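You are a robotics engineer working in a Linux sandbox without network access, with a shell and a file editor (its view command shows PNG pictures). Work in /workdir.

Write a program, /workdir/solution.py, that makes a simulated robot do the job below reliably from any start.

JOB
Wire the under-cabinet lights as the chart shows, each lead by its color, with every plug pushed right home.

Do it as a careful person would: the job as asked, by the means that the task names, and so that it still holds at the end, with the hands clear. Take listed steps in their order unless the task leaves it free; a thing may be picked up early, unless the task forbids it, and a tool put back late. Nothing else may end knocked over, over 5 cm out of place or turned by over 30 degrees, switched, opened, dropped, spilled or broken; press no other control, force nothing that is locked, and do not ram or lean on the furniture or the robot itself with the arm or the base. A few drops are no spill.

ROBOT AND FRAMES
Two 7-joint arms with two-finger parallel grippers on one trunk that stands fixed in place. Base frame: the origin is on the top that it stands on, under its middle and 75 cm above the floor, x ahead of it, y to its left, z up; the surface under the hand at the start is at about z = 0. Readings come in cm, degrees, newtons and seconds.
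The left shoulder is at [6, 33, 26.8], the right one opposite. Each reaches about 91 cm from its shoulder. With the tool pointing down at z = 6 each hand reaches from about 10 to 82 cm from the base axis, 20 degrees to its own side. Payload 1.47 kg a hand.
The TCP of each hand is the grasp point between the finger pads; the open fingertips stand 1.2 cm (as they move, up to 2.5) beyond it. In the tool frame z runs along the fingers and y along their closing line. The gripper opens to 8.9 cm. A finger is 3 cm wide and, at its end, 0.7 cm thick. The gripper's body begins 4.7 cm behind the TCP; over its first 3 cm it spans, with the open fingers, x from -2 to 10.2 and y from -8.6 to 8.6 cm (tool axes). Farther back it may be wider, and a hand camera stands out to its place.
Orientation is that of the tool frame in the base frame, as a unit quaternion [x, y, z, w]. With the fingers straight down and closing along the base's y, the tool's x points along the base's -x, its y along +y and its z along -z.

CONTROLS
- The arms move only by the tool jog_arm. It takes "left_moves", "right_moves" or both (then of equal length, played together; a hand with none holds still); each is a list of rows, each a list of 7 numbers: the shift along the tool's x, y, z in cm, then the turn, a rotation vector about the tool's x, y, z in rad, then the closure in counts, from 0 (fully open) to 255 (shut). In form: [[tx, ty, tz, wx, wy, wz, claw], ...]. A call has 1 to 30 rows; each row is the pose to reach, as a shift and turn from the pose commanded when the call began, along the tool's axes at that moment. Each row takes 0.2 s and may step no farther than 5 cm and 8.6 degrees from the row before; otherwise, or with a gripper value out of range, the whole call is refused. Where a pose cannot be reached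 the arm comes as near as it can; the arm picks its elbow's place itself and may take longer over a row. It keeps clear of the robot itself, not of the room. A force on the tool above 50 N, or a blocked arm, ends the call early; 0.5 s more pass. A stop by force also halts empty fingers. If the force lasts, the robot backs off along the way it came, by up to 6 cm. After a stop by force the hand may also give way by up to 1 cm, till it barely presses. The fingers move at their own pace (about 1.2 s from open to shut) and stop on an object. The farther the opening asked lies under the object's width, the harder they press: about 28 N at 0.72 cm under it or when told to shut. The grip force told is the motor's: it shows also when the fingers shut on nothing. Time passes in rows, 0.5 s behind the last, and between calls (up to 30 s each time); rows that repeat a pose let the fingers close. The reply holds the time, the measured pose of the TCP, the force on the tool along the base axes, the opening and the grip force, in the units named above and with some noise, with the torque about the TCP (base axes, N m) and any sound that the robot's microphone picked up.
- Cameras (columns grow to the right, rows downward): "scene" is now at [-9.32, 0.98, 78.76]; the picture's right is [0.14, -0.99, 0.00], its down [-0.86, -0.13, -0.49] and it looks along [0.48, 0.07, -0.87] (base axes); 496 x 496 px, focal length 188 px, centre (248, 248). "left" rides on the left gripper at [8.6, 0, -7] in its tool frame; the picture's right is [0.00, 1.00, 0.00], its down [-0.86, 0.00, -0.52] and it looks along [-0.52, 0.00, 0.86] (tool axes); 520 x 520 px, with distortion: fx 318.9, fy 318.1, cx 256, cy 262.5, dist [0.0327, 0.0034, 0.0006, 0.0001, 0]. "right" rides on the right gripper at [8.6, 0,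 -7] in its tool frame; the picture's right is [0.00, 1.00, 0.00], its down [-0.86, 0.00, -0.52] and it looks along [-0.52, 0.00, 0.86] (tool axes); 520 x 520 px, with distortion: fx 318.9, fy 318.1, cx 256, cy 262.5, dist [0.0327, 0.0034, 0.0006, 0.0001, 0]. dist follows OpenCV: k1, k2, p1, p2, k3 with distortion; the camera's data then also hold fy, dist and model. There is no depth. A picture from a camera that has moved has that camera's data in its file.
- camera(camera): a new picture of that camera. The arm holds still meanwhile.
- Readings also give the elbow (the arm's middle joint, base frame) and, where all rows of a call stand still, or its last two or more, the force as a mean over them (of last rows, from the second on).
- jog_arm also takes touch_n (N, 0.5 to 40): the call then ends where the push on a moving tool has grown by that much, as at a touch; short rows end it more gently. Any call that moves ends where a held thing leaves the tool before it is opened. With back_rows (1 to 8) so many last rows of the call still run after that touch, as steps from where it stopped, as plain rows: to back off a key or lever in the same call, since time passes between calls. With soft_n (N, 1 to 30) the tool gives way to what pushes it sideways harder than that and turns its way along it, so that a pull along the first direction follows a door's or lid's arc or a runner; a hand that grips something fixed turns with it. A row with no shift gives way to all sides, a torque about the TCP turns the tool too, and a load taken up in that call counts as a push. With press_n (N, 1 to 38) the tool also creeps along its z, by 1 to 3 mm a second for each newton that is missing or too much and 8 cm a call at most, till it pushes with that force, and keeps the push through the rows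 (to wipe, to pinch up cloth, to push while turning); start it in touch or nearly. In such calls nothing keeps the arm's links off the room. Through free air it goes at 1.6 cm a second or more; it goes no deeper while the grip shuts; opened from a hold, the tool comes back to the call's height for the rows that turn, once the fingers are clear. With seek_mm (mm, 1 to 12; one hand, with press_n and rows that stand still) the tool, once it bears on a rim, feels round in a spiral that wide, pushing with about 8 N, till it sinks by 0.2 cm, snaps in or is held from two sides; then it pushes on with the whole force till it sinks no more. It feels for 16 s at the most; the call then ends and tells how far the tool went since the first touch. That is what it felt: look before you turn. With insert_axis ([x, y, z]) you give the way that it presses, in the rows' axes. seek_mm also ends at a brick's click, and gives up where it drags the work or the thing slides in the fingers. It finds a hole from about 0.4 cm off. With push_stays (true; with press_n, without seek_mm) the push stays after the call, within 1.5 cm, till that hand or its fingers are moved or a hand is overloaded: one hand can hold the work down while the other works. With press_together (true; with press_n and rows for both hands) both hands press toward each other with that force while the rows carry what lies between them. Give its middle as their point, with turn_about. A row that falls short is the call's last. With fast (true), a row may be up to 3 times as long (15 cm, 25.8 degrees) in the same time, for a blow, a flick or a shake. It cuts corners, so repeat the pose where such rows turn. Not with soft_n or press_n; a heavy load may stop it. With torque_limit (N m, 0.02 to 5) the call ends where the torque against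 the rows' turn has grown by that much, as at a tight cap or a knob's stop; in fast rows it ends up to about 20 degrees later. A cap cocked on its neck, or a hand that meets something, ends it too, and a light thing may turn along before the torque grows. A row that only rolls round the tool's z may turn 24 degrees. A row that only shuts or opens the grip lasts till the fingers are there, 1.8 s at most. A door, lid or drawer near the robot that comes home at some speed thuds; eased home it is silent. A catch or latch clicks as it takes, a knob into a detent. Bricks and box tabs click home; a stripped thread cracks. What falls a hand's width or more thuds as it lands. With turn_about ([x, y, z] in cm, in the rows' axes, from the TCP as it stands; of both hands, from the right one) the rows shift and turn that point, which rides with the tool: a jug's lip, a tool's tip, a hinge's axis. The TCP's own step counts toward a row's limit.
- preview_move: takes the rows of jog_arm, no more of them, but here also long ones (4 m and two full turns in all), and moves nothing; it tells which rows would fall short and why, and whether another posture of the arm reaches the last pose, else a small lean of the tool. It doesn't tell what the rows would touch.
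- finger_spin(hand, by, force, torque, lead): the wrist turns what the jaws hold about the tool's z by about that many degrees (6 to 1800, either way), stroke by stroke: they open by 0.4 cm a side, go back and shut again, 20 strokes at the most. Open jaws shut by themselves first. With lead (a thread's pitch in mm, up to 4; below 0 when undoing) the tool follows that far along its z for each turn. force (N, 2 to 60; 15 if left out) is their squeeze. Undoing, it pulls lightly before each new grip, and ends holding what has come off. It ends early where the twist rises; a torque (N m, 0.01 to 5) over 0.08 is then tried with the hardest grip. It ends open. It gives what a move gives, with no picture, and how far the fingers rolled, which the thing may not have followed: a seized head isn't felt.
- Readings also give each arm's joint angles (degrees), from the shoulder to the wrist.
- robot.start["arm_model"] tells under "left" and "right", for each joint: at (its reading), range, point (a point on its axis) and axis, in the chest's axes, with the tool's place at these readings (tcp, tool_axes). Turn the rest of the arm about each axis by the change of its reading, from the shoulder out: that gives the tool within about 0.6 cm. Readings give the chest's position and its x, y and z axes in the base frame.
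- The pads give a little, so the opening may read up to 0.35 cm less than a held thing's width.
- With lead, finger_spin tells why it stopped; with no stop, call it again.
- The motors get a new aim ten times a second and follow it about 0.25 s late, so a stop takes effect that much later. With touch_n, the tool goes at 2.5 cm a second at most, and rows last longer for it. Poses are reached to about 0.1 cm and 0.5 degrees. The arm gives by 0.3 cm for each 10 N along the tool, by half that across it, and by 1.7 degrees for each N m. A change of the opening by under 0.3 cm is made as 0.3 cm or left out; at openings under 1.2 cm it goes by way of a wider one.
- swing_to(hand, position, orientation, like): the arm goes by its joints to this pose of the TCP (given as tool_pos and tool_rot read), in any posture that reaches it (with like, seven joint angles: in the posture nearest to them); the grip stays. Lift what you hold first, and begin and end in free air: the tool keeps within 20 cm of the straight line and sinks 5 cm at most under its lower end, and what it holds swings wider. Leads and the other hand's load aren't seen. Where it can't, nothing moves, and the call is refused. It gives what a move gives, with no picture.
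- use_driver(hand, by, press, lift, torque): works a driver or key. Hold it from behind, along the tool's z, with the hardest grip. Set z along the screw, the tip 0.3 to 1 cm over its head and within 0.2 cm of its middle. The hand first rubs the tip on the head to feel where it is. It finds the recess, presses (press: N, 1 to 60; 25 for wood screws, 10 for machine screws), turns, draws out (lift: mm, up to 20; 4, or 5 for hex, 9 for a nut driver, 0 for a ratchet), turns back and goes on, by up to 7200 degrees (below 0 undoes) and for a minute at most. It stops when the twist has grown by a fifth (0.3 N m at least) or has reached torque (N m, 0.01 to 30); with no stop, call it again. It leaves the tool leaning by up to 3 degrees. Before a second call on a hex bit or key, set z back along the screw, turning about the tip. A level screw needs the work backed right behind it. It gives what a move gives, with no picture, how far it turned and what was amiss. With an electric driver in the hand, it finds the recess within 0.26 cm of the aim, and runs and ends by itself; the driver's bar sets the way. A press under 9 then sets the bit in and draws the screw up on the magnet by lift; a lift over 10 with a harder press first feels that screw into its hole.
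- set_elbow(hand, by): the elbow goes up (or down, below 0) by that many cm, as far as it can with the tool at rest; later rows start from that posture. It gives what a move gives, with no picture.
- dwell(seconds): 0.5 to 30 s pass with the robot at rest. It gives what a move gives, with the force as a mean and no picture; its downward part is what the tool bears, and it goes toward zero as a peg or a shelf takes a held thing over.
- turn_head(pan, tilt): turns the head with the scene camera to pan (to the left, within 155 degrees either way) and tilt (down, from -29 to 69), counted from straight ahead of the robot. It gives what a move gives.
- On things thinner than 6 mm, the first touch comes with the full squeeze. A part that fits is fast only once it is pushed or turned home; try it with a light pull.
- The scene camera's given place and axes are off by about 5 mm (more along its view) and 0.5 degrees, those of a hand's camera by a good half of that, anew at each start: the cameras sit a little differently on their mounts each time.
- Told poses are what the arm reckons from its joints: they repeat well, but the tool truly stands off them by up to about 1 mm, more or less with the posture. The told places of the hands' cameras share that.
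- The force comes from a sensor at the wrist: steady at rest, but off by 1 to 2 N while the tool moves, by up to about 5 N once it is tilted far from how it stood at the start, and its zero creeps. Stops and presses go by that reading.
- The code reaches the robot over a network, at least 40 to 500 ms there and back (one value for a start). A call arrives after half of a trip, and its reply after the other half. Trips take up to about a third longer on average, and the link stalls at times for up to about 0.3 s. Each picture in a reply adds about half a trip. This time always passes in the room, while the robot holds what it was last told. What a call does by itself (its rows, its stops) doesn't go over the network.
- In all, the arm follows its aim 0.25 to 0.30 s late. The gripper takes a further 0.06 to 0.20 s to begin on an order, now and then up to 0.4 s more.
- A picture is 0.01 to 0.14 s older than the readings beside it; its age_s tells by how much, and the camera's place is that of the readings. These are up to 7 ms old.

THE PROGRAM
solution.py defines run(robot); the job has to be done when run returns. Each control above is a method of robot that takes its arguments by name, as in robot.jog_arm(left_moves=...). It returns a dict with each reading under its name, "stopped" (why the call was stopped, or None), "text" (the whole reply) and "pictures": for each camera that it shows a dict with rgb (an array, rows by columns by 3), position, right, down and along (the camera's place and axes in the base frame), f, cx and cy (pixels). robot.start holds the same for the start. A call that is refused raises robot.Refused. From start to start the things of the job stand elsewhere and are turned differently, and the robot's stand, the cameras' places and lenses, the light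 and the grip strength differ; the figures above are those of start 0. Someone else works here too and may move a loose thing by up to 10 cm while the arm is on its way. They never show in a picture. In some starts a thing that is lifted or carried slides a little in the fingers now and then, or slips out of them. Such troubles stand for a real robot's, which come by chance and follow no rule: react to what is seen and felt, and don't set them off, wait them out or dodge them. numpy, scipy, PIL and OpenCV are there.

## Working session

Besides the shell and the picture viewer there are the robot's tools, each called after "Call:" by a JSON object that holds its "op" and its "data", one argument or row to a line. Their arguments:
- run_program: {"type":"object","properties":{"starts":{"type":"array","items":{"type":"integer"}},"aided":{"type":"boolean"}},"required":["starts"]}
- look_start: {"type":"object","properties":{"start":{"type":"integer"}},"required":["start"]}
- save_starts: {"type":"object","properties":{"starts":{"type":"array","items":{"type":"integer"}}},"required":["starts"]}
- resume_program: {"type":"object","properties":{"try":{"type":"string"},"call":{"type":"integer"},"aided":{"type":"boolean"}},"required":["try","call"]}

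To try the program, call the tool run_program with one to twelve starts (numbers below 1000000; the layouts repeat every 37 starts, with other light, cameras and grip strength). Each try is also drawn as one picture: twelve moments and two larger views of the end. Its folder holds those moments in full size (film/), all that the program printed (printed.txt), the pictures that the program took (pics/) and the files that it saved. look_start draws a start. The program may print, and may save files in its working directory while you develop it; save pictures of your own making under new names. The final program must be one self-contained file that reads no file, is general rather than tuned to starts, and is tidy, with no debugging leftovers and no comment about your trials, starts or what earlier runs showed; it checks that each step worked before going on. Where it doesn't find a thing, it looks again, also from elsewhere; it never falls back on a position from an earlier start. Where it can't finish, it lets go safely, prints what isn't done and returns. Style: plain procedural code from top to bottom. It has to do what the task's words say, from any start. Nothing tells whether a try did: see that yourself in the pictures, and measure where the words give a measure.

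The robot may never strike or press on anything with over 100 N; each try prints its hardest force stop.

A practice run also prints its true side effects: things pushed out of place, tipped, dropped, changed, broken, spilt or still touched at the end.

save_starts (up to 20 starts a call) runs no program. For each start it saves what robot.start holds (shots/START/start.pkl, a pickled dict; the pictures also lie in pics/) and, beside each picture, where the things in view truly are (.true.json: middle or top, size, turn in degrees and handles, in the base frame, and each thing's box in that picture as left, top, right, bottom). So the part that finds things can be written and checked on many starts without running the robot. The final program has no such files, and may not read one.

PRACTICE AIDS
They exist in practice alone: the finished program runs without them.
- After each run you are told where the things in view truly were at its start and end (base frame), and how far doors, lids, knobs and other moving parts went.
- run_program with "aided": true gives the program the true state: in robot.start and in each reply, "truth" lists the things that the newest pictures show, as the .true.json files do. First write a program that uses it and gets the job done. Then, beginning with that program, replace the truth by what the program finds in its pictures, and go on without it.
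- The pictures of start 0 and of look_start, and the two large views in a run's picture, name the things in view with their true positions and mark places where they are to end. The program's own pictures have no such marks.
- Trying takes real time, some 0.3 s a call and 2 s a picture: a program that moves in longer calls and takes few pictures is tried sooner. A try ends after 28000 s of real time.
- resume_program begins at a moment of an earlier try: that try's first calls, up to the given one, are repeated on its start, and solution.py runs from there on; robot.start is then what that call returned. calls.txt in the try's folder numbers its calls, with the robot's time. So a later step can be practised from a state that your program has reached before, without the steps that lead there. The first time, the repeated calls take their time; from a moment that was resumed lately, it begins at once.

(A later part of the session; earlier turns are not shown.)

```bash
cd /workdir; cat src/60_plan.py src/70_act.py
```

```text
# ---------------------------------------------------------------- grips

def reaches(hand, position, yaw):
    """Whether a hand can stand upright at such places, clear of the robot's feet."""
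    radius = span(position - shoulder(hand))
    good = (radius > 25) & (radius < 69) & (np.abs(wrist_turn(hand, position, yaw)) < 160)
    for foot in FEET:
        good = good & (span(position - foot) > 18) & (span(position + 9 * heading(yaw) - foot) > 16)
    return good


def port_place(job, port, back=0.0):
    """The middle of a plug that is so far short of home in a port."""
    return from_rail(job["rail"], PORT_S[port], -PLUG_SHOULDER - back, PORT_Z)


def port_roll(job, hand, port):
    """How far a hand must roll about the plug to get to a far port."""
    place = port_place(job, port)
    return -1.15 * lean_needed(hand, place) * np.sign(wrist_turn(hand, place, job["rail"]["yaw"]))


def serves(job, hand, port):
    """Whether a hand can push a plug into a port."""
    place, roll = port_place(job, port), abs(port_roll(job, hand, port))
    turn = abs(wrist_turn(hand, place, job["rail"]["yaw"]))
    return span(place - shoulder(hand)) > 25 and turn < 160 and (roll < 3 or roll < 36 and 55 < turn < 125)


def ports_of(job, color):
    """The filled and the empty ports of a color."""
    ports = [port for port, wanted in enumerate(job["wiring"]) if wanted == color]
    return [port for port in ports if port in job["filled"]], [port for port in ports if port not in job["filled"]]


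def has_room(job, plugs, position, yaw, opening):
    """Whether the fingers can come down there past the rail, the plugs in it and the plugs on the table."""
    half = opening / 2
    if in_rail(job["rail"], patch(position, yaw, (-1.55, 1.55), (-half - 2.6, half + 2.6), 0.3), 0.15).any():
        return False
    if in_seated_plugs(job, patch(position, yaw, (-1.55, 1.55), (-half - 2.2, half + 2.2), 0.3), 0.5).any():
        return False
    for plug in plugs:
        axis = plug["position"] + np.linspace(-1.8, 1.8, 7)[:, None] * heading(plug["yaw"]) - position
        ahead, aside = np.abs(axis @ heading(yaw)), np.abs(axis @ heading(yaw + 90))
        if ((ahead < 2.25) & (aside < half + 1.9)).any():
            return False
    return True


def side_grip(job, table, plugs, plug):
    """The grip on a plug's flanks, or None where something is in the way or lies across it."""
    position, yaw, color = plug["position"] - GRIP_BACK * heading(plug["yaw"]), plug["yaw"], plug["color"]
    if not has_room(job, [p for p in plugs if p is not plug], position, yaw, NARROW):
        return None
    if foreign(table, color, patch(plug["position"], yaw, (-2.0, 1.1), (-0.3, 0.3))) > 0.1:
        return None
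    cords = sum(lookup(table, image, patch(position, yaw, (-1.6, 1.6), aside)).sum()
                for image in table["maps"] for aside in ((-2.1, -0.8), (0.8, 2.1)))
    return {"kind": "side", "plug": plug, "position": position, "yaw": yaw, "opening": NARROW, "slack": 0.0,
            "height": OVER_CORDS if 0.01 * cords > 0.15 else ON_TABLE, "widths": PLUG_WIDTHS}


def end_grip(job, plugs, plug):
    """The grip on both ends of a plug that lies along the rail, or None."""
    s, t, _ = to_rail(job["rail"], plug["position"])
    position, yaw = from_rail(job["rail"], s, min(t, -1.8), PLUG_RADIUS), job["rail"]["yaw"]
    if abs(np.sin(np.radians(plug["yaw"] - yaw))) < 0.8:
        return None
    if not has_room(job, [p for p in plugs if p is not plug], position, yaw, WIDE):
        return None
    return {"kind": "ends", "plug": plug, "position": position, "yaw": yaw, "opening": WIDE, "slack": 0.0,
            "height": ON_TABLE, "widths": (0.9, 5.2)}


def cord_grips(job, table, plugs, plug):
    """Grips on a plug's cord, wherever that lies by itself."""
    grips = []
    for length, (position, yaw) in enumerate(trace_cord(table, plug, 22), 1):
        crowded = foreign(table, plug["color"], patch(position, yaw, (-1.8, 1.8), (-1.9, 1.9))) > 0.15
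        if length >= 3 and not crowded and has_room(job, plugs, position, yaw, NARROW):
            grips += [{"kind": "cord", "plug": plug, "position": position, "yaw": yaw + turn, "opening": NARROW,
                       "slack": length + PLUG_HALF, "height": ON_TABLE, "widths": (0.05, 0.7)} for turn in (0, 180)]
    return grips


def seated_grip(job, port):
    """The grip on a plug in its port."""
    plug = {"color": job["wiring"][port], "position": port_place(job, port), "yaw": job["rail"]["yaw"]}
    return {"kind": "seated", "plug": plug, "position": port_place(job, port, GRIP_BACK), "yaw": plug["yaw"],
            "opening": NARROW, "slack": 0.0, "height": ON_TABLE, "widths": PLUG_WIDTHS}


# ---------------------------------------------------------------- choosing the next step

def finishing_cost(job, hand, position, yaw, first, second):
    """The cost of taking a lead's last plug from such places to its port; bending the cord to a plain U is best."""
    place, facing = port_place(job, second), job["rail"]["yaw"]
    turn = wound(hand, place, facing) - wound(hand, position, yaw)
    plain = 180 * np.sign(second - first) - wrap(yaw - facing - 180)
    cost = 0.003 * np.abs(turn) + 1.0 * (np.abs(turn - plain) > 180) + 0.01 * span(place - shoulder(hand))
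    return np.where(reaches(hand, position, yaw) & serves(job, hand, second), cost, np.inf)


def best_landing(job, table, hand, first, second):
    """Where a lead's far end should come to lie while its near end goes into the first port, as (cost, place)."""
    rail = job["rail"]
    fan = np.arange(-81.0, 82.0, 3.0)[None]
    spots = at_height(port_place(job, first), PLUG_RADIUS) + LAID_OUT * heading(rail["yaw"] + 180 + fan)
    yaws = rail["yaw"] + 180 + 1.4 * fan
    finishing = [np.min([finishing_cost(job, taker, spots + shift, yaws + turn, first, second) for taker in SIDE], 0)
                 for shift, turn in zip(2.5 * heading(np.arange(0, 360, 90)), (20, -20, -20, 20))]
    radius = span(spots - shoulder(hand))
    cost = np.minimum(finishing, 8).mean(0) + 40 * lookup(table, table["clutter"][job["wiring"][first]], spots)
    cost += 0.4 * np.clip(to_rail(rail, spots)[1] + 12, 0, None) + 0.03 * np.clip(radius - 48, 0, None)
    for tried in job["tried"]:
        if tried["kind"] == "seated" and tried["port"] == first:
            cost += 3 * (span(spots - tried["landing"]) < 6)
    cost[~on_table(rail, spots) | (radius < 22) | (radius > 66)] = np.inf
    return cost.min(), spots[0, cost.argmin()]


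def better_place(job, table, plugs, hand, grip):
    """Where to take a grip so that its plug comes to lie in the open, as (cost, place)."""
    plug, rail = grip["plug"], job["rail"]
    filled, empty = ports_of(job, plug["color"])
    places = from_rail(rail, *np.meshgrid(np.arange(-44.0, 44.0), np.arange(-31.0, -6.0)), PLUG_RADIUS)
    behind = plug["position"] - places
    yaws = bearing(behind) if grip["slack"] else np.full(places.shape[:2], plug["yaw"])
    spots = places + np.minimum(grip["slack"], span(behind))[..., None] * heading(yaws)
    cost = 0.03 * span(behind) + 20 * lookup(table, table["clutter"][plug["color"]], spots)
    cost += 0.4 * np.clip(to_rail(rail, spots)[1] + 10, 0, None)
    cost += 0.6 * np.clip(5 - span(spots - plug["position"]), 0, None)
    for neighbour in plugs:
        if neighbour is not plug:
            cost += 0.6 * np.clip(6.5 - span(spots - neighbour["position"]), 0, None)
    usable = [np.all([reaches(taker, spots + shift, yaws) for shift in 2 * heading(np.arange(0, 360, 90))], 0)
              for taker in SIDE for port in empty if serves(job, taker, port)]
    cost += 4 * ~np.any(usable, 0)
    for port in filled:
        cost[span(places - port_place(job, port)) > CORD_LENGTH - grip["slack"] - 1] = np.inf
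    cost[~reaches(hand, places, grip["yaw"]) | ~on_table(rail, places)] = np.inf
    return cost.min(), places[np.unravel_index(cost.argmin(), cost.shape)]


def plugging_steps(job, table, grip):
    """The ways to put a plug into a port straight from where it lies, each with its cost."""
    filled, empty = ports_of(job, grip["plug"]["color"])
    steps = []
    for hand in SIDE:
        for port in empty:
            if reaches(hand, grip["position"], grip["yaw"]) and serves(job, hand, port):
                if filled:
                    step = {"cost": float(finishing_cost(job, hand, grip["position"], grip["yaw"], filled[0], port))}
                else:
                    cost, landing = best_landing(job, table, hand, port, sum(empty) - port)
                    stretch = span(grip["position"] - shoulder(hand)) + span(port_place(job, port) - shoulder(hand))
                    step = {"cost": 0.5 * (cost + 0.01 * stretch), "landing": landing}
                steps.append(dict(grip, **step, hand=hand, port=port))
                steps[-1]["cost"] += 2.0 * (grip["height"] == OVER_CORDS)
    return [step for step in steps if np.isfinite(step["cost"])]


def shifting_steps(job, table, plugs, grips):
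    """The ways to bring a plug out into the open, each with its cost."""
    steps = []
    for hand in SIDE:
        for grip in [g for g in grips if g and reaches(hand, g["position"], g["yaw"])][:8]:
            cost = better_place(job, table, plugs, hand, grip)[0]
            cost += 0.1 * grip["slack"] + 0.003 * abs(wrist_turn(hand, grip["position"], grip["yaw"]))
            steps.append(dict(grip, hand=hand, cost=1.5 + cost + 0.01 * span(grip["position"] - shoulder(hand))))
    return steps


def replugging_steps(job, table, color):
    """The ways to pull a begun lead out again and lay its far end out anew."""
    filled, empty = ports_of(job, color)
    steps = []
    for hand in SIDE:
        if filled and serves(job, hand, filled[0]):
            cost, landing = best_landing(job, table, hand, filled[0], empty[0])
            grip = seated_grip(job, filled[0])
            steps.append(dict(grip, hand=hand, port=filled[0], landing=landing, cost=6 + 0.5 * cost))
    return steps


def setbacks(job, step):
    """How often much the same step has been tried before, and how often that lead has been shifted in vain."""
    count = 0.0
    for tried in job["tried"]:
        if tried["plug"]["color"] == step["plug"]["color"]:
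            count += 0.4 * ("port" not in tried and "port" not in step)
            if tried["kind"] == step["kind"] and span(tried["position"] - step["position"]) < 2.0:
                same = ("port" in tried) == ("port" in step)
                count += 1.5 if "blocked" in tried else same * (1.0 if tried["hand"] == step["hand"] else 0.4)
    return count


def lead_steps(job, table, plugs, color):
    """The steps that would bring one lead on, each with its cost.

    Leads that are cornered at the rail come first, then begun ones, then those nearest to the rail.
    """
    ends = [(plug, side_grip(job, table, plugs, plug)) for plug in plugs if plug["color"] == color]
    steps = [step for _, side in ends if side for step in plugging_steps(job, table, side)]
    depth = np.average(-to_rail(job["rail"], table["points"])[1], weights=table["maps"][color] + 1e-6)
    rank = 0 if ports_of(job, color)[0] else -5 if depth < 8 and not steps else 10 + 0.5 * depth
    if job["tried"] and job["tried"][-1]["plug"]["color"] == color and rank > 0:
        rank -= 3
    if all(setbacks(job, step) for step in steps):
        for plug, side in ends:
            whole = side or (end_grip(job, plugs, plug) if in_rail(job["rail"], plug["position"], 5.0) else None)
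            steps += shifting_steps(job, table, plugs, [whole] + cord_grips(job, table, plugs, plug))
        if not ends and not ports_of(job, color)[0]:
            rank += 20
            steps += shifting_steps(job, table, plugs, cord_grips(job, table, plugs, hidden_plug(table, color)))
        steps += replugging_steps(job, table, color)
    return [dict(step, cost=step["cost"] + rank + 3 * setbacks(job, step)) for step in steps
            if np.isfinite(step["cost"]) and setbacks(job, step) < 4]


def choose_step(job, table, plugs):
    """The cheapest step, with the place for putting its plug down and the highest grip that will do for plugging."""
    table["clutter"] = [clutter(table, color) for color in range(len(COLORS))]
    steps = [step for color in range(len(COLORS)) if ports_of(job, color)[1]
             for step in lead_steps(job, table, plugs, color)]
    if not steps:
        return None
    step = min(steps, key=lambda step: step["cost"])
    stubborn = sum(tried["plug"]["color"] == step["plug"]["color"] for tried in job["tried"]) > 4
    return dict(step, place=better_place(job, table, plugs, step["hand"], step)[1],
                highest=(OVER_CORDS if stubborn else ON_TABLE) + 0.22)


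# ---------------------------------------------------------------- handling a plug

def look_closer(job, step):
    """Hover over a step's grip and work it out anew from a close picture; None if it is no longer there."""
    hand, plug = step["hand"], step["plug"]
    job["opening"][hand] = step["opening"]
    s, t, _ = to_rail(job["rail"], step["position"])
    beyond = to_rail(job["rail"], step["position"] + CAMERA_PLACE[0] * heading(step["yaw"]))[1] - max(t, -4.0)
    over = step["position"] - max(beyond, 0.0) * heading(job["rail"]["yaw"])
    if not move(job, hand, at_height(over, HOVER + 0.5), (step["yaw"], 0, 0), hold=2):
        return None
    table = map_table(job, [look(job, hand)], (s - 7, s + 7), (t - 7, t + 7), 0.05)
    if step["kind"] == "cord":
        across = patch(step["position"], step["yaw"], (-1.2, 1.2), (-0.9, 0.9))
        weights = lookup(table, table["maps"][plug["color"]], across)
        if 0.01 * weights.sum() < 0.5:
            return None
        return dict(step, position=(across * weights[..., None]).sum((0, 1)) / weights.sum())
    plugs = [p for color in range(len(COLORS)) for p in find_plugs(table, color)]
    for seen in plugs:
        if seen["color"] == plug["color"] and span(seen["position"] - plug["position"]) < 2.0:
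            if abs(wrap(seen["yaw"] - plug["yaw"])) < 25:
                return side_grip(job, table, plugs, seen) if step["kind"] == "side" else end_grip(job, plugs, seen)
    return None


def holds(job, hand, widths=PLUG_WIDTHS):
    return widths[0] < job["reading"][hand + "_grip_width"] < widths[1]


def take(job, hand, grip):
    """Come down on a grip by touch and shut the jaws. Tells whether they hold what they should."""
    position, angles = grip["position"], (grip["yaw"], 0, 0)
    if not (move(job, hand, at_height(position, 9.0), angles)
            and move(job, hand, at_height(position, 4.5), angles, step=1.5, touch_n=6, within=0.3)):
        return False
    if not move(job, hand, at_height(position, grip["height"]), angles, step=0.3, touch_n=3.5):
        if pose_of(job, hand)[0][2] > OVER_CORDS + 0.15:
            return False
    jaws(job, hand, SHUT)
    grip["height"] = pose_of(job, hand)[0][2]
    return holds(job, hand, grip["widths"])


def let_go(job, hand, opening=NARROW):
    """Open the jaws a little and draw the fingers back."""
    if job["opening"][hand] == SHUT:
        jaws(job, hand, opening)
    position, angles = pose_of(job, hand)
    if position[2] < HOVER - 1:
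        slide(job, hand, (position[2] - HOVER) * tool_axes(angles * [1, 0, 1])[:, 2])


def put_down(job, step, grip):
    """Carry what is held over the plugged leads to the step's open place, lower it onto the table and let go."""
    hand, angles = step["hand"], (grip["yaw"], 0, 0)
    z = HOVER - 3 if job["filled"] else grip["height"] + 2
    if holds(job, hand, grip["widths"]) and rise(job, hand, z, touch_n=8):
        move(job, hand, at_height(step["place"], z), angles, touch_n=7)
    if holds(job, hand, grip["widths"]):
        slide(job, hand, (grip["height"] + 0.1 - pose_of(job, hand)[0][2]) * UP, step=0.6, touch_n=4)
    let_go(job, hand, grip["opening"])


def port_pose(job, hand, port, back, middle=IN_HAND, pitch=0.0):
    """The pose that has a plug, which sits so in the hand, level and so far short of home in a port."""
    angles = job["rail"]["yaw"], -np.clip(pitch, -22, 22), port_roll(job, hand, port)
    return port_place(job, port, back) - tool_axes(angles) @ middle, angles


def over_port(job, hand, port, back):
    position, angles = port_pose(job, hand, port, back)
    return position + (position[2] - HOVER) * tool_axes(angles)[:, 2], angles


def take_seated(job, hand, port):
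    """Grip the plug that sticks in a port. Tells whether the jaws hold it."""
    job["opening"][hand] = NARROW
    over = over_port(job, hand, port, 0.2)
    if not (move(job, hand, *over) and move(job, hand, *over, within=0.3)
            and move(job, hand, *port_pose(job, hand, port, 0.2), step=0.6, touch_n=5)):
        return False
    jaws(job, hand, SHUT)
    if job["reading"][hand + "_grip_width"] < PLUG_WIDTHS[0]:
        job["plugged"].discard(port)
    return holds(job, hand)


def lay_out(job, hand, landing):
    """Lift a lead till it hangs free, and let its far end down onto the landing."""
    rail, (position, angles) = job["rail"], pose_of(job, hand)
    s, t, _ = to_rail(rail, position)
    top = from_rail(rail, s, min(t, -10.0), HANGING)
    top = top + max(span(top - shoulder(hand)) - 62, 0) * heading(bearing(shoulder(hand) - top))
    above = landing + 4.0 * heading(rail["yaw"])
    return (rise(job, hand, HOVER - 3, touch_n=6) and holds(job, hand)
            and move(job, hand, *in_air(hand, top, angles[0]), touch_n=6, within=4) and holds(job, hand)
            and move(job, hand, *in_air(hand, at_height(above, HANGING), rail["yaw"]), step=2.0, hold=4, within=4)
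            and move(job, hand, *in_air(hand, at_height(above, HANGING - 7), rail["yaw"]), step=1.0, within=4)
            and holds(job, hand))


def snapped(job):
    return "snap" in job["reading"]["text"]


def shove(job, hand):
    """Push the held plug on into its port till it bottoms. Tells whether it snapped in.

    The push has to end in a stop, as that takes the arm's aim back to where the hand is.
    """
    heard = False
    for force in (22, 2):
        slide(job, hand, 2.8 * heading(job["rail"]["yaw"]), step=0.1, touch_n=force)
        heard |= snapped(job)
        if job["reading"]["stopped"]:
            break
    return heard


def push_home(job, hand, port, middle, pitch):
    """Set the plug's tip to the port, feel it into the hole and push. Tells whether it snapped in.

    A plug that stops short gets a shove as it stands, and then another with the hand back on the port's axis.
    """
    home, angles = port_pose(job, hand, port, 0.0, middle, pitch)
    inward = heading(job["rail"]["yaw"])
    move(job, hand, home - 1.7 * inward, angles, step=1.0)
    move(job, hand, home - 0.3 * inward, angles, step=0.3, touch_n=5)
    if holds(job, hand) and not snapped(job):
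        slide(job, hand, 0.0, hold=9, press_n=22, seek_mm=5, insert_axis=(inward @ tool_axes(angles)).tolist())
    for centred in (False, True):
        short = (home - pose_of(job, hand)[0]) @ inward
        if holds(job, hand) and not snapped(job) and short < 0.6:
            if centred:
                move(job, hand, home - (short + 0.2) * inward, angles, step=0.1, touch_n=12)
            if not snapped(job) and shove(job, hand):
                return True
    return snapped(job)


def insert(job, hand, port, grip):
    """Carry the plug to its port, see how it sits in the fingers, and push it home. Tells whether it snapped in."""
    middle = np.array([GRIP_BACK, 0.0, grip["height"] - PLUG_RADIUS])
    for _ in range(2):
        if not (rise(job, hand, HOVER - 3, touch_n=6) and holds(job, hand)
                and move(job, hand, *over_port(job, hand, port, 2.8), touch_n=7) and holds(job, hand)):
            return False
        pictures = [look(job, hand)]
        if move(job, hand, *port_pose(job, hand, port, 2.8, middle), step=1.0, touch_n=6):
            pictures.append(look(job, hand))
            if push_home(job, hand, port, *plug_in_hand(pictures, job["errors"][hand], middle)):
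                return True
            if not holds(job, hand):
                job["plugged"].add(port)
                return False
            slide(job, hand, -2.8 * heading(job["rail"]["yaw"]), step=0.5)
    return False


def do_step(job, step):
    """Take a plug, then put it into its port or, failing that, down in the open."""
    hand, port = step["hand"], step.get("port")
    job["tried"].append(step)
    make_way(job, hand)
    if step["kind"] == "seated":
        grip, held = step, take_seated(job, hand, port)
        if held:
            job["plugged"].discard(port)
            slide(job, hand, -3.0 * heading(job["rail"]["yaw"]), step=0.5, touch_n=25)
    else:
        grip = look_closer(job, step)
        held = grip is not None and take(job, hand, grip)
    if not held:
        step["blocked"] = True
        let_go(job, hand, step["opening"])
    elif (port is not None and grip["height"] < step["highest"]
          and ("landing" not in step or lay_out(job, hand, step["landing"])) and insert(job, hand, port, grip)):
        job["plugged"].add(port)
        let_go(job, hand)
    else:
        put_down(job, step, grip)
```

```bash
cd /workdir; cat src/80_main.py src/50_table.py
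```

```text
# ---------------------------------------------------------------- the job

def study_rail(job):
    """Each hand in turn looks at the ports from several sides. Tells whether that has fixed the rail's place."""
    rail, views = job["rail"], {hand: [] for hand in SIDE}
    for hand in SIDE:
        make_way(job, hand)
        s = min(range(-24, 25), key=lambda s: abs(span(from_rail(rail, s, -8.0) - shoulder(hand)) - 46))
        for ds, turn, pitch, distance, below in [(-10, 15, -35, 19, 10), (0, 45, -30, 20, 10), (0, 0, 0, 17, -5),
                                                 (0, -20, -30, 20, 10), (8, 0, -20, 26, 10)]:
            position, angles = viewing_pose(from_rail(rail, s + ds * SIDE[hand], 0.0, PORT_Z),
                                            (rail["yaw"] + 180 + turn * SIDE[hand], pitch, 0), distance, below)
            if abs(wrist_turn(hand, position, angles[0])) < 168 and move(job, hand, position, angles, hold=2):
                views[hand].append(look(job, hand))
        views[hand].append(look_at_chart(job, hand, 36))
    job["charts"] = {hand: views[hand][-1] for hand in SIDE}
    job["rail"], job["errors"], agreed = fit_rail(views, rail)
    return min(agreed.values()) >= 10


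def look_at_chart(job, hand, distance):
    rail = job["rail"]
    move(job, hand, *viewing_pose(from_rail(rail, 0.0, 20.0, 16.0), (rail["yaw"] + 180, -15, 0), distance, 5), hold=1)
    return look(job, hand)


def find_rail(job):
    """Find the rail with the head's camera, looking about if need be, then measure it with the hands' cameras."""
    robot = job["robot"]
    picture = robot.start["pictures"]["scene"]
    for pan in (0, -25, 25, None):
        score, job["rail"] = rail_in_scene(picture)
        if score > 0.45 and study_rail(job):
            return True
        if pan is not None:
            for hand in SIDE:
                rise(job, hand, HANGING - 5)
            job["reading"] = robot.turn_head(pan=pan, tilt=55)
            picture = robot.camera(camera="scene")["pictures"]["scene"]
    return False


def find_wiring(job):
    """The color that belongs in each port, or None if the chart can't be read from any of several places."""
    for hand, distance in [("left", None), ("right", None), ("right", 31), ("left", 31), ("right", 41), ("left", 41)]:
        if distance:
            make_way(job, hand)
            job["charts"][hand] = look_at_chart(job, hand, distance)
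        wiring = read_chart(in_base_frame(job["charts"][hand], job["errors"][hand]), job["rail"])
        if wiring:
            return wiring
    return None


def look_down(job, s, t):
    """A picture of each hand from high over the table, so far to its own side of the rail's middle."""
    rail = job["rail"]
    job["opening"] = {hand: OPEN for hand in SIDE}
    jog(job, {hand: aim(hand, *pointing_at(hand, from_rail(rail, -s * SIDE[hand], t), HIGH, rail["yaw"]))
              for hand in SIDE}, hold=2)
    pictures = [look(job, hand) for hand in SIDE]
    for hand in SIDE:
        straighten(job, hand)
    return pictures


def loose_plugs(job, table, color):
    """The plugs of a color that are still to be plugged in; that of a begun lead lies within its cord's reach."""
    filled, empty = ports_of(job, color)
    plugs = [plug for plug in find_plugs(table, color)
             if empty and all(span(plug["position"] - port_place(job, port)) < CORD_LENGTH + 6 for port in filled)]
    return [plug for rank, plug in enumerate(plugs) if rank < len(empty) or plug["score"] > 0.8]


def survey(job):
    """See which ports are filled, map the table's colors and find the loose plugs; look again if something is amiss."""
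    before, pictures, fronts = job["filled"], [], []
    for hand in SIDE:
        rise(job, hand, HIGH - 6)
    for s, t in [(20.0, -9.0), (34.0, -13.0), (14.0, -11.0)]:
        pictures += look_down(job, s, t)
        fronts += [seated_fronts(job, picture) for picture in pictures[-2:]]
        job["filled"] = {port for port in job["plugged"]
                         if max((seen[port] for seen in fronts if port in seen), default=0) > -1}
        table = map_table(job, pictures, (-55, 55), (-40, 6), 0.1)
        plugs = [plug for color in range(len(COLORS)) for plug in loose_plugs(job, table, color)]
        wanted = {color for port, color in enumerate(job["wiring"]) if port not in job["filled"]}
        if wanted == {plug["color"] for plug in plugs} and before & job["plugged"] <= job["filled"]:
            break
    return table, plugs


def proud_plugs(job, pushed):
    """The ports whose plugs stand out beyond their neighbours, seen from close above.

    A plug that is in doubt, or too dark to measure, counts as proud unless it has just been pushed again.
    """
    rail, gaps = job["rail"], {port: [] for port in job["plugged"]}
    for s in (-22.0, -8.0, 9.0, 24.0):
        spot = from_rail(rail, s, -9.3)
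        hand = min(SIDE, key=lambda hand: span(spot - shoulder(hand)))
        make_way(job, hand)
        move(job, hand, *pointing_at(hand, spot, HOVER + 3, rail["yaw"]), hold=2)
        fronts = {port: max(front, -1.0) for port, front in seated_fronts(job, look(job, hand)).items()
                  if COLORS[job["wiring"][port]] != "black"}
        for port, front in fronts.items():
            gaps[port].append(max(np.percentile([*fronts.values()], 75), -0.15) - front)
    return {port for port in job["filled"] if np.mean(gaps[port] or 0.07) > (0.1 if port in pushed else 0.045)}


def reseat(job, port):
    """Take hold of a plug in its port and push it right home. Tells whether that could be done."""
    able = [hand for hand in SIDE if serves(job, hand, port)]
    hand = min(able, key=lambda hand: span(port_place(job, port) - shoulder(hand)))
    make_way(job, hand)
    held = take_seated(job, hand, port)
    if held:
        shove(job, hand)
    let_go(job, hand)
    return held


def wire(job):
    """Plug the leads in one end after the other, then check them all. Tells which ports are not right in the end."""
    pushed, checks = set(), 0
    for _ in range(MOST_STEPS):
        step = choose_step(job, *survey(job))
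        if step:
            do_step(job, step)
            pushed.clear()
            continue
        proud = proud_plugs(job, pushed)
        checks += 1
        if checks == MOST_CHECKS or not proud and len(job["filled"]) == len(PORT_S):
            return proud | set(range(len(PORT_S))) - job["filled"]
        pushed |= {port for port in sorted(proud) if reseat(job, port)}
        job["tried"].clear()
    return set(range(len(PORT_S))) - job["filled"]


def run(robot):
    job = {"robot": robot, "reading": robot.start, "opening": {hand: OPEN for hand in SIDE},
           "errors": {hand: np.zeros(9) for hand in SIDE}, "plugged": set(), "filled": set(), "tried": []}
    if not find_rail(job):
        print("Not done: the rail with the ports was not found, so no lead is plugged in.")
        return
    job["wiring"] = find_wiring(job)
    if job["wiring"] is None:
        print("Not done: the chart could not be read, so no lead is plugged in.")
        return
    wrong = wire(job)
    for hand in SIDE:
        rise(job, hand, HIGH - 6)
    for port in sorted(wrong):
        print(f"Not done: the {COLORS[job['wiring'][port]]} lead is not home in {PORT_NAMES[port]}.")
    if not wrong:
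        print("All twelve plugs are home as the chart shows.")


# ---------------------------------------------------------------- the leads on the table

def in_rail(rail, points, margin):
    s, t, _ = to_rail(rail, points)
    return (np.abs(s) < RAIL_HALF + margin) & (t > -margin) & (t < RAIL_DEPTH + margin)


def on_table(rail, points):
    """Whether points lie in the stretch before the rail where leads may be put down."""
    s, t, _ = to_rail(rail, points)
    return (np.abs(s) < 46) & (t > -33) & (np.abs(points[..., 1]) < 50)


def in_seated_plugs(job, points, margin):
    """Whether points lie under or over a plug that sticks in the rail."""
    s, t, _ = to_rail(job["rail"], points)
    inside = np.zeros(s.shape, bool)
    for port in job["filled"]:
        inside |= np.abs(s - PORT_S[port]) < PLUG_RADIUS + margin
    return inside & (t < 0) & (t > -PLUG_HALF - PLUG_SHOULDER - margin)


def in_sight(job, picture, points):
    """Whether a hand's picture shows points on the table, clear of the fingers, the rail and the robot."""
    rays = picture["position"] - points
    seen = in_frame(picture, points) & (rays @ picture["down"] > picture["fingers"] * (rays @ picture["along"]))
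    for foot in FEET:
        seen &= span(points - foot) > 8.5
    for z in (PLUG_RADIUS, BOARD_TOP, DEVICE_TOP):
        seen &= ~in_rail(job["rail"], points + rays * (z - points[..., 2:]) / rays[..., 2:], 0.1)
    return seen & ~in_seated_plugs(job, points + rays * (PORT_Z - points[..., 2:]) / rays[..., 2:], 0.25)


def map_table(job, pictures, lengthwise, crosswise, cell):
    """The colors on the table over (from, to) in s and in t, each spot from the nearest camera that sees it."""
    s, t = np.meshgrid(np.arange(*lengthwise, cell), np.arange(*crosswise, cell))
    points = from_rail(job["rail"], s, t, PLUG_RADIUS)
    maps = np.zeros(points.shape[:2] + (len(COLORS),), np.float32)
    nearest = np.full(points.shape[:2], np.inf)
    for picture in pictures:
        distance = span(points - picture["position"])
        better = in_sight(job, picture, points) & (distance < nearest)
        maps[better] = sample(picture, color_maps(picture["rgb"]), points)[better]
        nearest[better] = distance[better]
    return {"rail": job["rail"], "corner": (lengthwise[0], crosswise[0]), "cell": cell, "points": points,
            "seen": np.isfinite(nearest).astype(np.float32), "maps": np.ascontiguousarray(np.moveaxis(maps, 2, 0))}


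def lookup(table, image, points):
    """The values of a map of the table at a grid of points."""
    s, t, _ = to_rail(table["rail"], points)
    places = (np.stack([s, t], -1) - table["corner"]) / table["cell"]
    return cv2.remap(image, places.astype(np.float32), None, cv2.INTER_LINEAR)


def plug_outline():
    """A plug's colored parts from above, on the grid that plug_likeness takes."""
    u, v, _ = np.moveaxis(patch(np.zeros(3), 0.0, (-3.0, 2.3), (-1.1, 1.1)), -1, 0)
    stations = [-3.0, -PLUG_HALF, PLUG_BACK - 0.05, PLUG_BACK + 0.05, PLUG_SHOULDER - 0.05, PLUG_SHOULDER + 0.05]
    radius = np.interp(u, stations, [0.2, 0.28, 0.45, PLUG_RADIUS, PLUG_RADIUS, -0.1])
    return np.clip((radius - np.abs(v)) / 0.1 + 0.5, 0, 1)


def plug_likeness(table, color, outline, x, y, yaw):
    shown = lookup(table, table["maps"][color], patch(np.array([x, y, PLUG_RADIUS]), yaw, (-3.0, 2.3), (-1.1, 1.1)))
    return 2 * (shown * outline).sum() / (shown.sum() + outline.sum())


def find_plugs(table, color):
    """The plugs of a color that lie on the table, the plainest first."""
    outline, plugs = plug_outline(), []
    thick = cv2.GaussianBlur(table["maps"][color], (0, 0), 0.5 / table["cell"])
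    for _ in range(6):
        if thick.max() < 0.55:
            break
        middle = table["points"][np.unravel_index(thick.argmax(), thick.shape)]
        thick[span(table["points"] - middle) < 1.6] = 0
        yaw = max(range(0, 360, 12), key=lambda yaw: plug_likeness(table, color, outline, *middle[:2], yaw))
        fits = [minimize(lambda x: -plug_likeness(table, color, outline, *x), first, method="Nelder-Mead",
                         options={"initial_simplex": first + np.eye(4, 3) * [0.3, 0.3, 8],
                                  "xatol": 0.03, "fatol": 0.001})
                for first in (np.r_[middle[:2], yaw], np.r_[middle[:2], yaw + 180])]
        ways = [{"color": color, "position": at_height(fit.x, PLUG_RADIUS), "yaw": wrap(fit.x[2]), "score": -fit.fun}
                for fit in fits]
        plug = max(ways, key=lambda way: way["score"] + 0.025 * len(trace_cord(table, way, 4)))
        if plug["score"] > 0.72:
            plugs.append(plug)
    plugs.sort(key=lambda plug: -plug["score"])
    return [plug for i, plug in enumerate(plugs)
            if all(span(plug["position"] - p["position"]) > 1.1 for p in plugs[:i])]


def foreign(table, color, points):
    """The area of the other colors at a grid of points 0.1 cm apart."""
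    return 0.01 * sum(lookup(table, image, points).sum() for k, image in enumerate(table["maps"]) if k != color)


def trace_cord(table, plug, length):
    """Points of a plug's cord, 1 cm apart from its neck on, each with the cord's direction there."""
    point, yaw = plug["position"] - PLUG_HALF * heading(plug["yaw"]), plug["yaw"] + 180
    turns, trace = np.arange(-36, 37, 3), []
    for _ in range(length):
        rays = point + np.arange(0.3, 2.2, 0.1)[None, :, None] * heading(yaw + turns)[:, None, :]
        scores = lookup(table, table["maps"][plug["color"]], rays).mean(1) - 0.002 * np.abs(turns)
        if scores.max() < 0.2:
            break
        yaw += turns[scores.argmax()]
        point = point + heading(yaw)
        trace.append((point, yaw))
    return trace


def hidden_plug(table, color):
    """The best guess at a plug that can't be made out: where its color lies thickest, with the longest cord behind."""
    thick = cv2.GaussianBlur(table["maps"][color], (0, 0), 0.5 / table["cell"])
    thick[~on_table(table["rail"], table["points"]) | in_rail(table["rail"], table["points"], 1.0)] = 0
    middle = table["points"][np.unravel_index(thick.argmax(), thick.shape)]
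    return max(({"color": color, "position": middle, "yaw": yaw} for yaw in range(0, 360, 10)),
               key=lambda plug: len(trace_cord(table, plug, 22)))


def clutter(table, color):
    """A map of how crowded the table is by the leads of the other colors; what is out of sight counts as crowded."""
    others = table["maps"].sum(0) - table["maps"][color] + 0.15 * (1 - table["seen"])
    return cv2.GaussianBlur(others, (0, 0), 2.2 / table["cell"], borderType=cv2.BORDER_REPLICATE)


# ---------------------------------------------------------------- a plug in the hand or in its port

def plug_in_hand(pictures, errors, expected):
    """The middle of the held plug in the tool frame, and how far its nose is tipped up.

    The rims of its body are fitted to what is dark in all the pictures, which leaves out the cords below.
    """
    camera = in_tool_frame(pictures[0], errors)
    shade = np.max([picture["rgb"].min(2) for picture in pictures], 0).astype(np.float32)
    shade = np.log(cv2.GaussianBlur(shade, (0, 0), 0.7) + 100)
    around = np.radians(np.outer([1, -1], np.r_[np.linspace(35, 90, 7), np.linspace(125, 142, 5)]).ravel())
    along = np.where(np.abs(around) < 2, 1.3, -1.2)
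    ahead, deep, pitch = [grid.reshape(-1, 1) for grid in np.meshgrid(
        expected[0] + np.arange(-0.9, 1.6, 0.06), expected[2] + np.arange(-1.1, 0.4, 0.075), np.arange(-24, 30, 1.5))]
    cos, sin = np.cos(np.radians(pitch)), np.sin(np.radians(pitch))
    shades = []
    for offset in (0.04, -0.04):
        u = along + 0.6 * offset * np.sign(along)
        v, w = (0.58 + offset) * np.sin(around), (0.58 + offset) * np.cos(around)
        rims = np.stack(np.broadcast_arrays(ahead + u * cos + w * sin, v, deep - u * sin + w * cos), -1)
        shades.append(sample(camera, shade, rims))
    contrast = (np.clip(shades[0] - shades[1], 0, None) ** 0.6).mean(1, keepdims=True)
    unlikely = 0.25 * np.hypot(ahead - expected[0], deep - expected[2] + 1.3 * np.abs(sin))
    unlikely += 0.015 * np.minimum(np.abs(pitch), 4)
    best = (contrast / max(contrast.max(), 1e-6) - unlikely).argmax()
    return np.array([ahead[best, 0], 0.0, deep[best, 0]]), pitch[best, 0]


def seated_fronts(job, picture):
    """For each plugged port in the picture, the t of its plug's shoulder, or minus infinity if no plug shows there."""
    maps, fronts = color_maps(picture["rgb"]), {}
    t, s = np.meshgrid(np.arange(-2.0, 0.8, 0.05), np.arange(-0.9, 0.91, 0.05))
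    for port in job["plugged"]:
        points = from_rail(job["rail"], PORT_S[port] + s, t, PORT_Z)
        if in_frame(picture, points).all():
            shown = cv2.blur(sample(picture, maps, points)[..., job["wiring"][port]], (1, 19))
            body = shown[:, :16].mean(1)
            profile = shown[round(np.flatnonzero(body >= 0.9 * body.max()).mean()), 16:] / max(body.max(), 0.01)
            front = t[0, 16] + 0.05 * np.minimum.accumulate(np.clip(profile, 0, 1)).sum()
            fronts[port] = front if body.max() > 0.45 else -np.inf
    return fronts
```

View /workdir/runs/033_start679639/film.png

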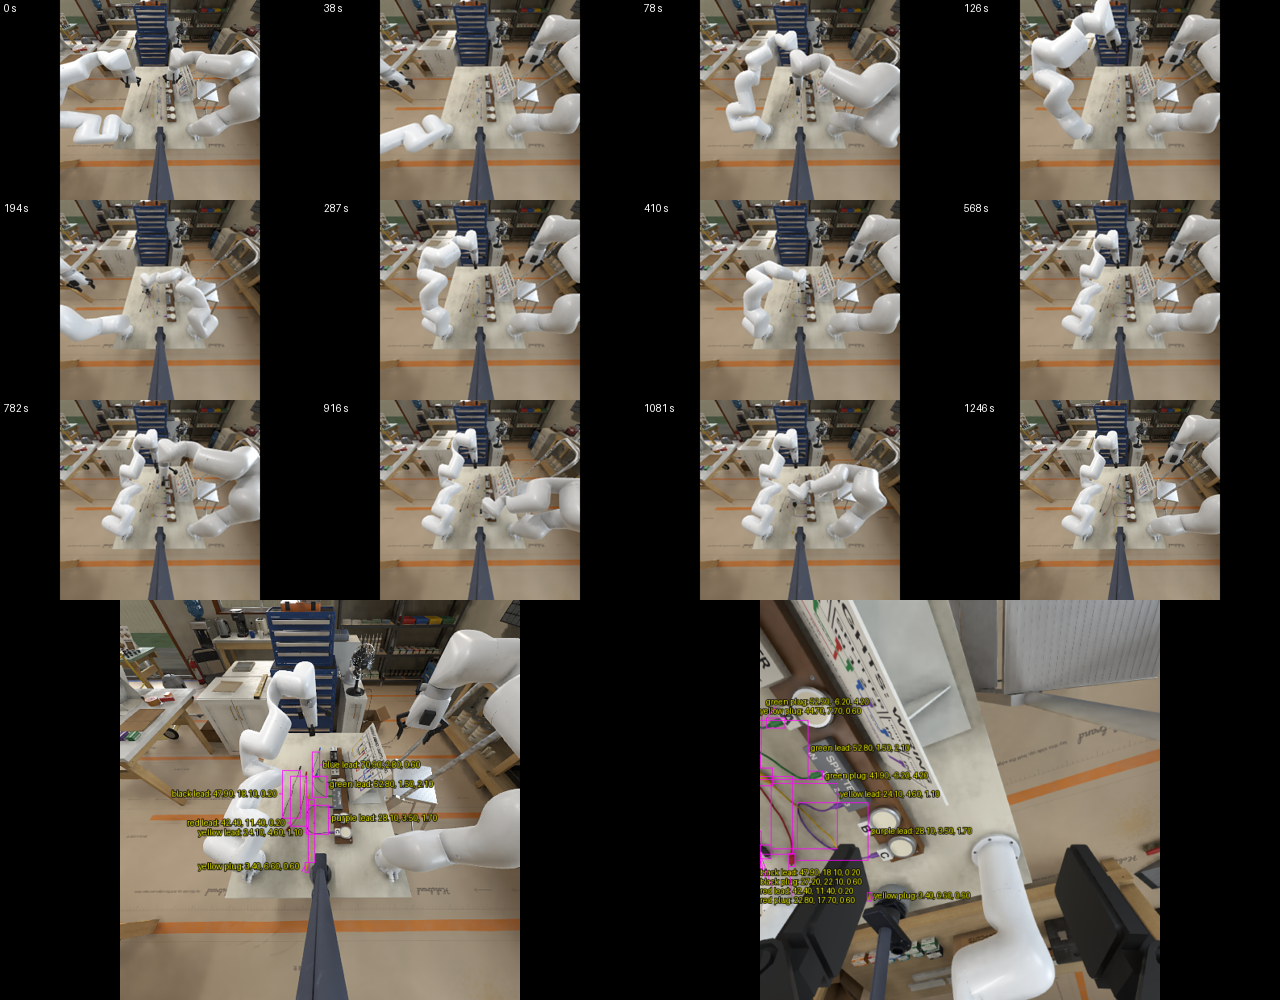

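```bash
cd /workdir; python - <<'E'
import json,glob
for f in sorted(glob.glob('runs/033_start679639/pics/*left.json')):
    d=json.load(open(f))
    print(f.split('/')[-1], [round(x,1) for x in d['position']], [round(x,2) for x in d['along']])
E
awk '$2>440 && $2<620' runs/033_start679639/calls.txt | head -120 | tr '\n' ';'
```

```text
000_left.json [30.9, 24.0, 36.0] [0.52, 0.0, -0.85]
008_left.json [42.4, 9.2, 8.7] [0.26, -0.88, -0.4]
010_left.json [37.5, -1.1, 19.5] [0.02, -0.52, -0.86]
013_left.json [43.7, 9.3, 10.6] [-0.28, -0.83, -0.48]
015_left.json [29.2, 14.0, 16.7] [0.01, -0.78, -0.63]
018_left.json [51.5, -0.2, 38.7] [0.02, -0.72, -0.7]
043_left.json [64.3, -4.0, 39.2] [0.14, 0.45, -0.88]
053_left.json [68.8, -1.3, 20.6] [-0.51, -0.0, -0.86]
068_left.json [19.0, -11.3, 20.0] [0.0, 0.52, -0.86]
070_left.json [19.1, -11.3, 13.2] [0.0, 0.52, -0.86]
079_left.json [64.2, -3.9, 39.5] [0.14, 0.45, -0.88]
101_left.json [64.5, -3.9, 39.6] [0.14, 0.45, -0.88]
125_left.json [64.2, -4.0, 39.5] [0.15, 0.45, -0.88]
131_left.json [16.2, 2.8, 20.8] [0.51, 0.0, -0.86]
144_left.json [41.9, -11.4, 20.2] [-0.0, 0.51, -0.86]
146_left.json [41.9, -11.3, 13.1] [-0.0, 0.52, -0.85]
155_left.json [64.2, -4.0, 39.6] [0.15, 0.45, -0.88]
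161_left.json [72.0, 19.0, 20.5] [-0.51, 0.04, -0.86]
169_left.json [52.5, -11.4, 19.9] [-0.0, 0.52, -0.86]
172_left.json [52.3, -11.3, 13.2] [0.0, 0.52, -0.86]
180_left.json [64.2, -3.9, 39.5] [0.14, 0.45, -0.88]
187_left.json [31.6, 1.6, 20.7] [0.52, -0.01, -0.86]
200_left.json [64.2, -4.0, 39.6] [0.14, 0.45, -0.88]
206_left.json [39.0, 2.1, 20.5] [0.52, 0.03, -0.86]
210_left.json [64.2, -4.0, 39.5] [0.14, 0.45, -0.88]
216_left.json [60.0, 2.6, 20.5] [-0.51, 0.0, -0.86]
229_left.json [70.7, -3.4, 37.6] [-0.22, 0.38, -0.9]
238_left.json [69.0, -3.0, 40.0] [-0.15, 0.42, -0.9]
245_left.json [68.9, -3.5, 39.1] [-0.13, 0.43, -0.89]
251_left.json [67.7, -4.1, 39.0] [-0.05, 0.46, -0.89]
257_left.json [68.4, -4.1, 37.8] [-0.08, 0.45, -0.89]
262_left.json [68.6, -3.7, 37.4] [-0.08, 0.45, -0.89]
267_left.json [68.3, -3.8, 37.7] [-0.05, 0.46, -0.88]
273_left.json [68.0, -3.9, 37.9] [-0.03, 0.47, -0.88]
278_left.json [67.7, -4.0, 38.1] [-0.02, 0.47, -0.88]
283_left.json [67.3, -4.1, 38.4] [-0.0, 0.47, -0.88]
288_left.json [66.9, -4.2, 38.8] [0.02, 0.47, -0.88]
294_left.json [67.1, -4.1, 38.4] [0.01, 0.47, -0.88]
299_left.json [66.8, -4.2, 38.8] [0.02, 0.47, -0.88]
304_left.json [67.2, -4.2, 38.4] [0.01, 0.47, -0.88]
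309_left.json [67.8, -4.6, 37.4] [-0.03, 0.47, -0.88]
320_left.json [67.1, -3.5, 39.6] [-0.02, 0.46, -0.89]
326_left.json [66.6, -3.8, 39.7] [0.02, 0.47, -0.88]
331_left.json [66.5, -3.9, 39.6] [0.03, 0.47, -0.88]
336_left.json [66.8, -3.8, 39.1] [0.02, 0.47, -0.88]
345_left.json [66.7, -3.8, 39.4] [0.03, 0.47, -0.88]
350_left.json [66.4, -3.8, 39.6] [0.04, 0.47, -0.88]
355_left.json [66.3, -3.8, 39.6] [0.05, 0.47, -0.88]
362_left.json [66.1, -3.9, 39.7] [0.06, 0.47, -0.88]
369_left.json [66.2, -4.0, 39.5] [0.06, 0.47, -0.88]
374_left.json [66.0, -4.1, 39.6] [0.06, 0.47, -0.88]
379_left.json [66.0, -4.3, 39.5] [0.07, 0.47, -0.88]
384_left.json [66.1, -4.3, 39.4] [0.06, 0.47, -0.88]
393_left.json [66.0, -4.2, 39.6] [0.07, 0.47, -0.88]
400_left.json [65.8, -4.3, 39.6] [0.07, 0.47, -0.88]
406_left.json [66.2, -4.2, 39.1] [0.06, 0.47, -0.88]
411_left.json [66.7, -4.0, 38.8] [0.04, 0.47, -0.88]
417_left.json [66.7, -4.0, 38.9] [0.05, 0.47, -0.88]
422_left.json [67.5, -4.1, 37.8] [0.0, 0.47, -0.88]
427_left.json [67.7, -4.2, 37.7] [-0.01, 0.47, -0.88]
432_left.json [67.4, -4.2, 38.0] [0.0, 0.47, -0.88]
437_left.json [67.1, -4.2, 38.2] [0.02, 0.47, -0.88]
441_left.json [67.4, -4.3, 37.3] [0.02, 0.47, -0.88]
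444_left.json [67.4, -4.4, 37.0] [0.01, 0.47, -0.88]
447_left.json [67.1, -4.6, 36.9] [0.02, 0.48, -0.88]
450_left.json [67.1, -4.7, 36.8] [0.01, 0.48, -0.88]
481_left.json [66.5, -3.0, 39.6] [-0.01, 0.47, -0.88]
489_left.json [65.9, -3.7, 39.3] [0.04, 0.48, -0.88]
496_left.json [66.3, -4.0, 38.7] [0.03, 0.48, -0.88]
502_left.json [67.3, -4.1, 37.9] [-0.01, 0.47, -0.88]
508_left.json [68.0, -4.2, 37.2] [-0.04, 0.47, -0.88]
518_left.json [67.0, -3.2, 39.7] [-0.02, 0.47, -0.88]
525_left.json [66.6, -3.5, 39.8] [0.01, 0.47, -0.88]
531_left.json [66.9, -3.6, 39.2] [0.01, 0.47, -0.88]
536_left.json [67.2, -3.6, 38.8] [0.0, 0.47, -0.88]
542_left.json [67.0, -3.8, 38.9] [0.02, 0.47, -0.88]
547_left.json [66.8, -3.8, 39.0] [0.03, 0.47, -0.88]
552_left.json [66.9, -3.9, 38.8] [0.02, 0.47, -0.88]
557_left.json [66.7, -4.1, 38.9] [0.03, 0.47, -0.88]
576_left.json [66.3, -3.8, 39.6] [0.04, 0.47, -0.88]
584_left.json [66.2, -4.0, 39.6] [0.05, 0.47, -0.88]
590_left.json [66.0, -4.1, 39.7] [0.05, 0.47, -0.88]
595_left.json [65.9, -4.3, 39.7] [0.06, 0.47, -0.88]
600_left.json [65.9, -4.3, 39.7] [0.06, 0.47, -0.88]
605_left.json [66.3, -4.3, 39.2] [0.05, 0.47, -0.88]
612_left.json [66.7, -4.2, 38.9] [0.03, 0.47, -0.88]
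618_left.json [66.5, -4.2, 39.0] [0.04, 0.47, -0.88]
637_left.json [66.4, -3.8, 39.5] [0.03, 0.47, -0.88]
640_left.json [67.0, -3.4, 39.6] [0.05, 0.47, -0.88]
644_left.json [67.0, -3.4, 39.6] [0.05, 0.47, -0.88]
651_left.json [66.6, -3.7, 39.6] [0.06, 0.47, -0.88]
656_left.json [66.8, -3.8, 39.2] [0.05, 0.47, -0.88]
662_left.json [67.0, -3.9, 38.9] [0.03, 0.47, -0.88]
667_left.json [66.8, -4.0, 39.0] [0.04, 0.47, -0.88]
149 440.4 s jog_arm;150 440.8 s camera;151 442.3 s jog_arm;152 445.0 s jog_arm;153 447.1 s jog_arm;154 449.2 s jog_arm;155 452.9 s jog_arm;156 456.7 s jog_arm;157 460.3 s jog_arm;158 462.2 s jog_arm;159 463.8 s jog_arm;160 465.5 s jog_arm;161 469.6 s jog_arm;162 469.9 s camera;163 470.5 s camera;164 472.8 s swing_to;165 477.0 s jog_arm;166 479.1 s swing_to;167 483.2 s jog_arm;168 483.5 s camera;169 485.5 s jog_arm;170 489.6 s jog_arm;171 490.0 s camera;172 490.5 s camera;173 492.8 s swing_to;174 497.3 s jog_arm;175 499.4 s swing_to;176 503.5 s jog_arm;177 503.8 s camera;178 505.5 s jog_arm;179 508.1 s jog_arm;180 510.4 s jog_arm;181 512.6 s jog_arm;182 516.4 s jog_arm;183 523.6 s jog_arm;184 527.4 s jog_arm;185 529.3 s jog_arm;186 531.6 s jog_arm;187 534.0 s jog_arm;188 536.9 s jog_arm;189 537.2 s camera;190 537.7 s camera;191 539.7 s swing_to;192 542.6 s jog_arm;193 544.6 s jog_arm;194 549.7 s jog_arm;195 551.1 s jog_arm;196 553.6 s jog_arm;197 553.9 s camera;198 554.4 s camera;199 557.0 s jog_arm;200 559.9 s jog_arm;201 561.6 s swing_to;202 563.3 s jog_arm;203 564.8 s jog_arm;204 565.1 s camera;205 565.6 s camera;206 568.3 s jog_arm;207 570.0 s jog_arm;208 571.7 s jog_arm;209 572.0 s camera;210 572.6 s camera;211 574.2 s swing_to;212 576.9 s jog_arm;213 578.8 s jog_arm;214 580.8 s jog_arm;215 581.2 s camera;216 581.7 s camera;217 584.4 s jog_arm;218 586.1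 s jog_arm;219 587.6 s jog_arm;220 587.9 s camera;221 588.4 s camera;222 591.3 s jog_arm;223 593.0 s jog_arm;224 594.5 s jog_arm;225 594.8 s camera;226 595.5 s camera;227 598.5 s jog_arm;228 600.1 s jog_arm;229 601.6 s jog_arm;230 602.0 s camera;231 602.5 s camera;232 605.6 s jog_arm;233 607.3 s jog_arm;234 608.8 s jog_arm;235 609.1 s camera;236 609.7 s camera;237 612.7 s jog_arm;238 614.4 s jog_arm;239 616.1 s jog_arm;240 616.4 s camera;241 617.0 s camera;
```

```bash
cd /workdir; cat > solution.py <<'E'
import numpy as np
def run(robot):
    print(robot.start["text"])
    print(robot.start["stopped"])
    am = robot.start.get("arm_model")
    print(am)
E
```

```text
(no output)
```

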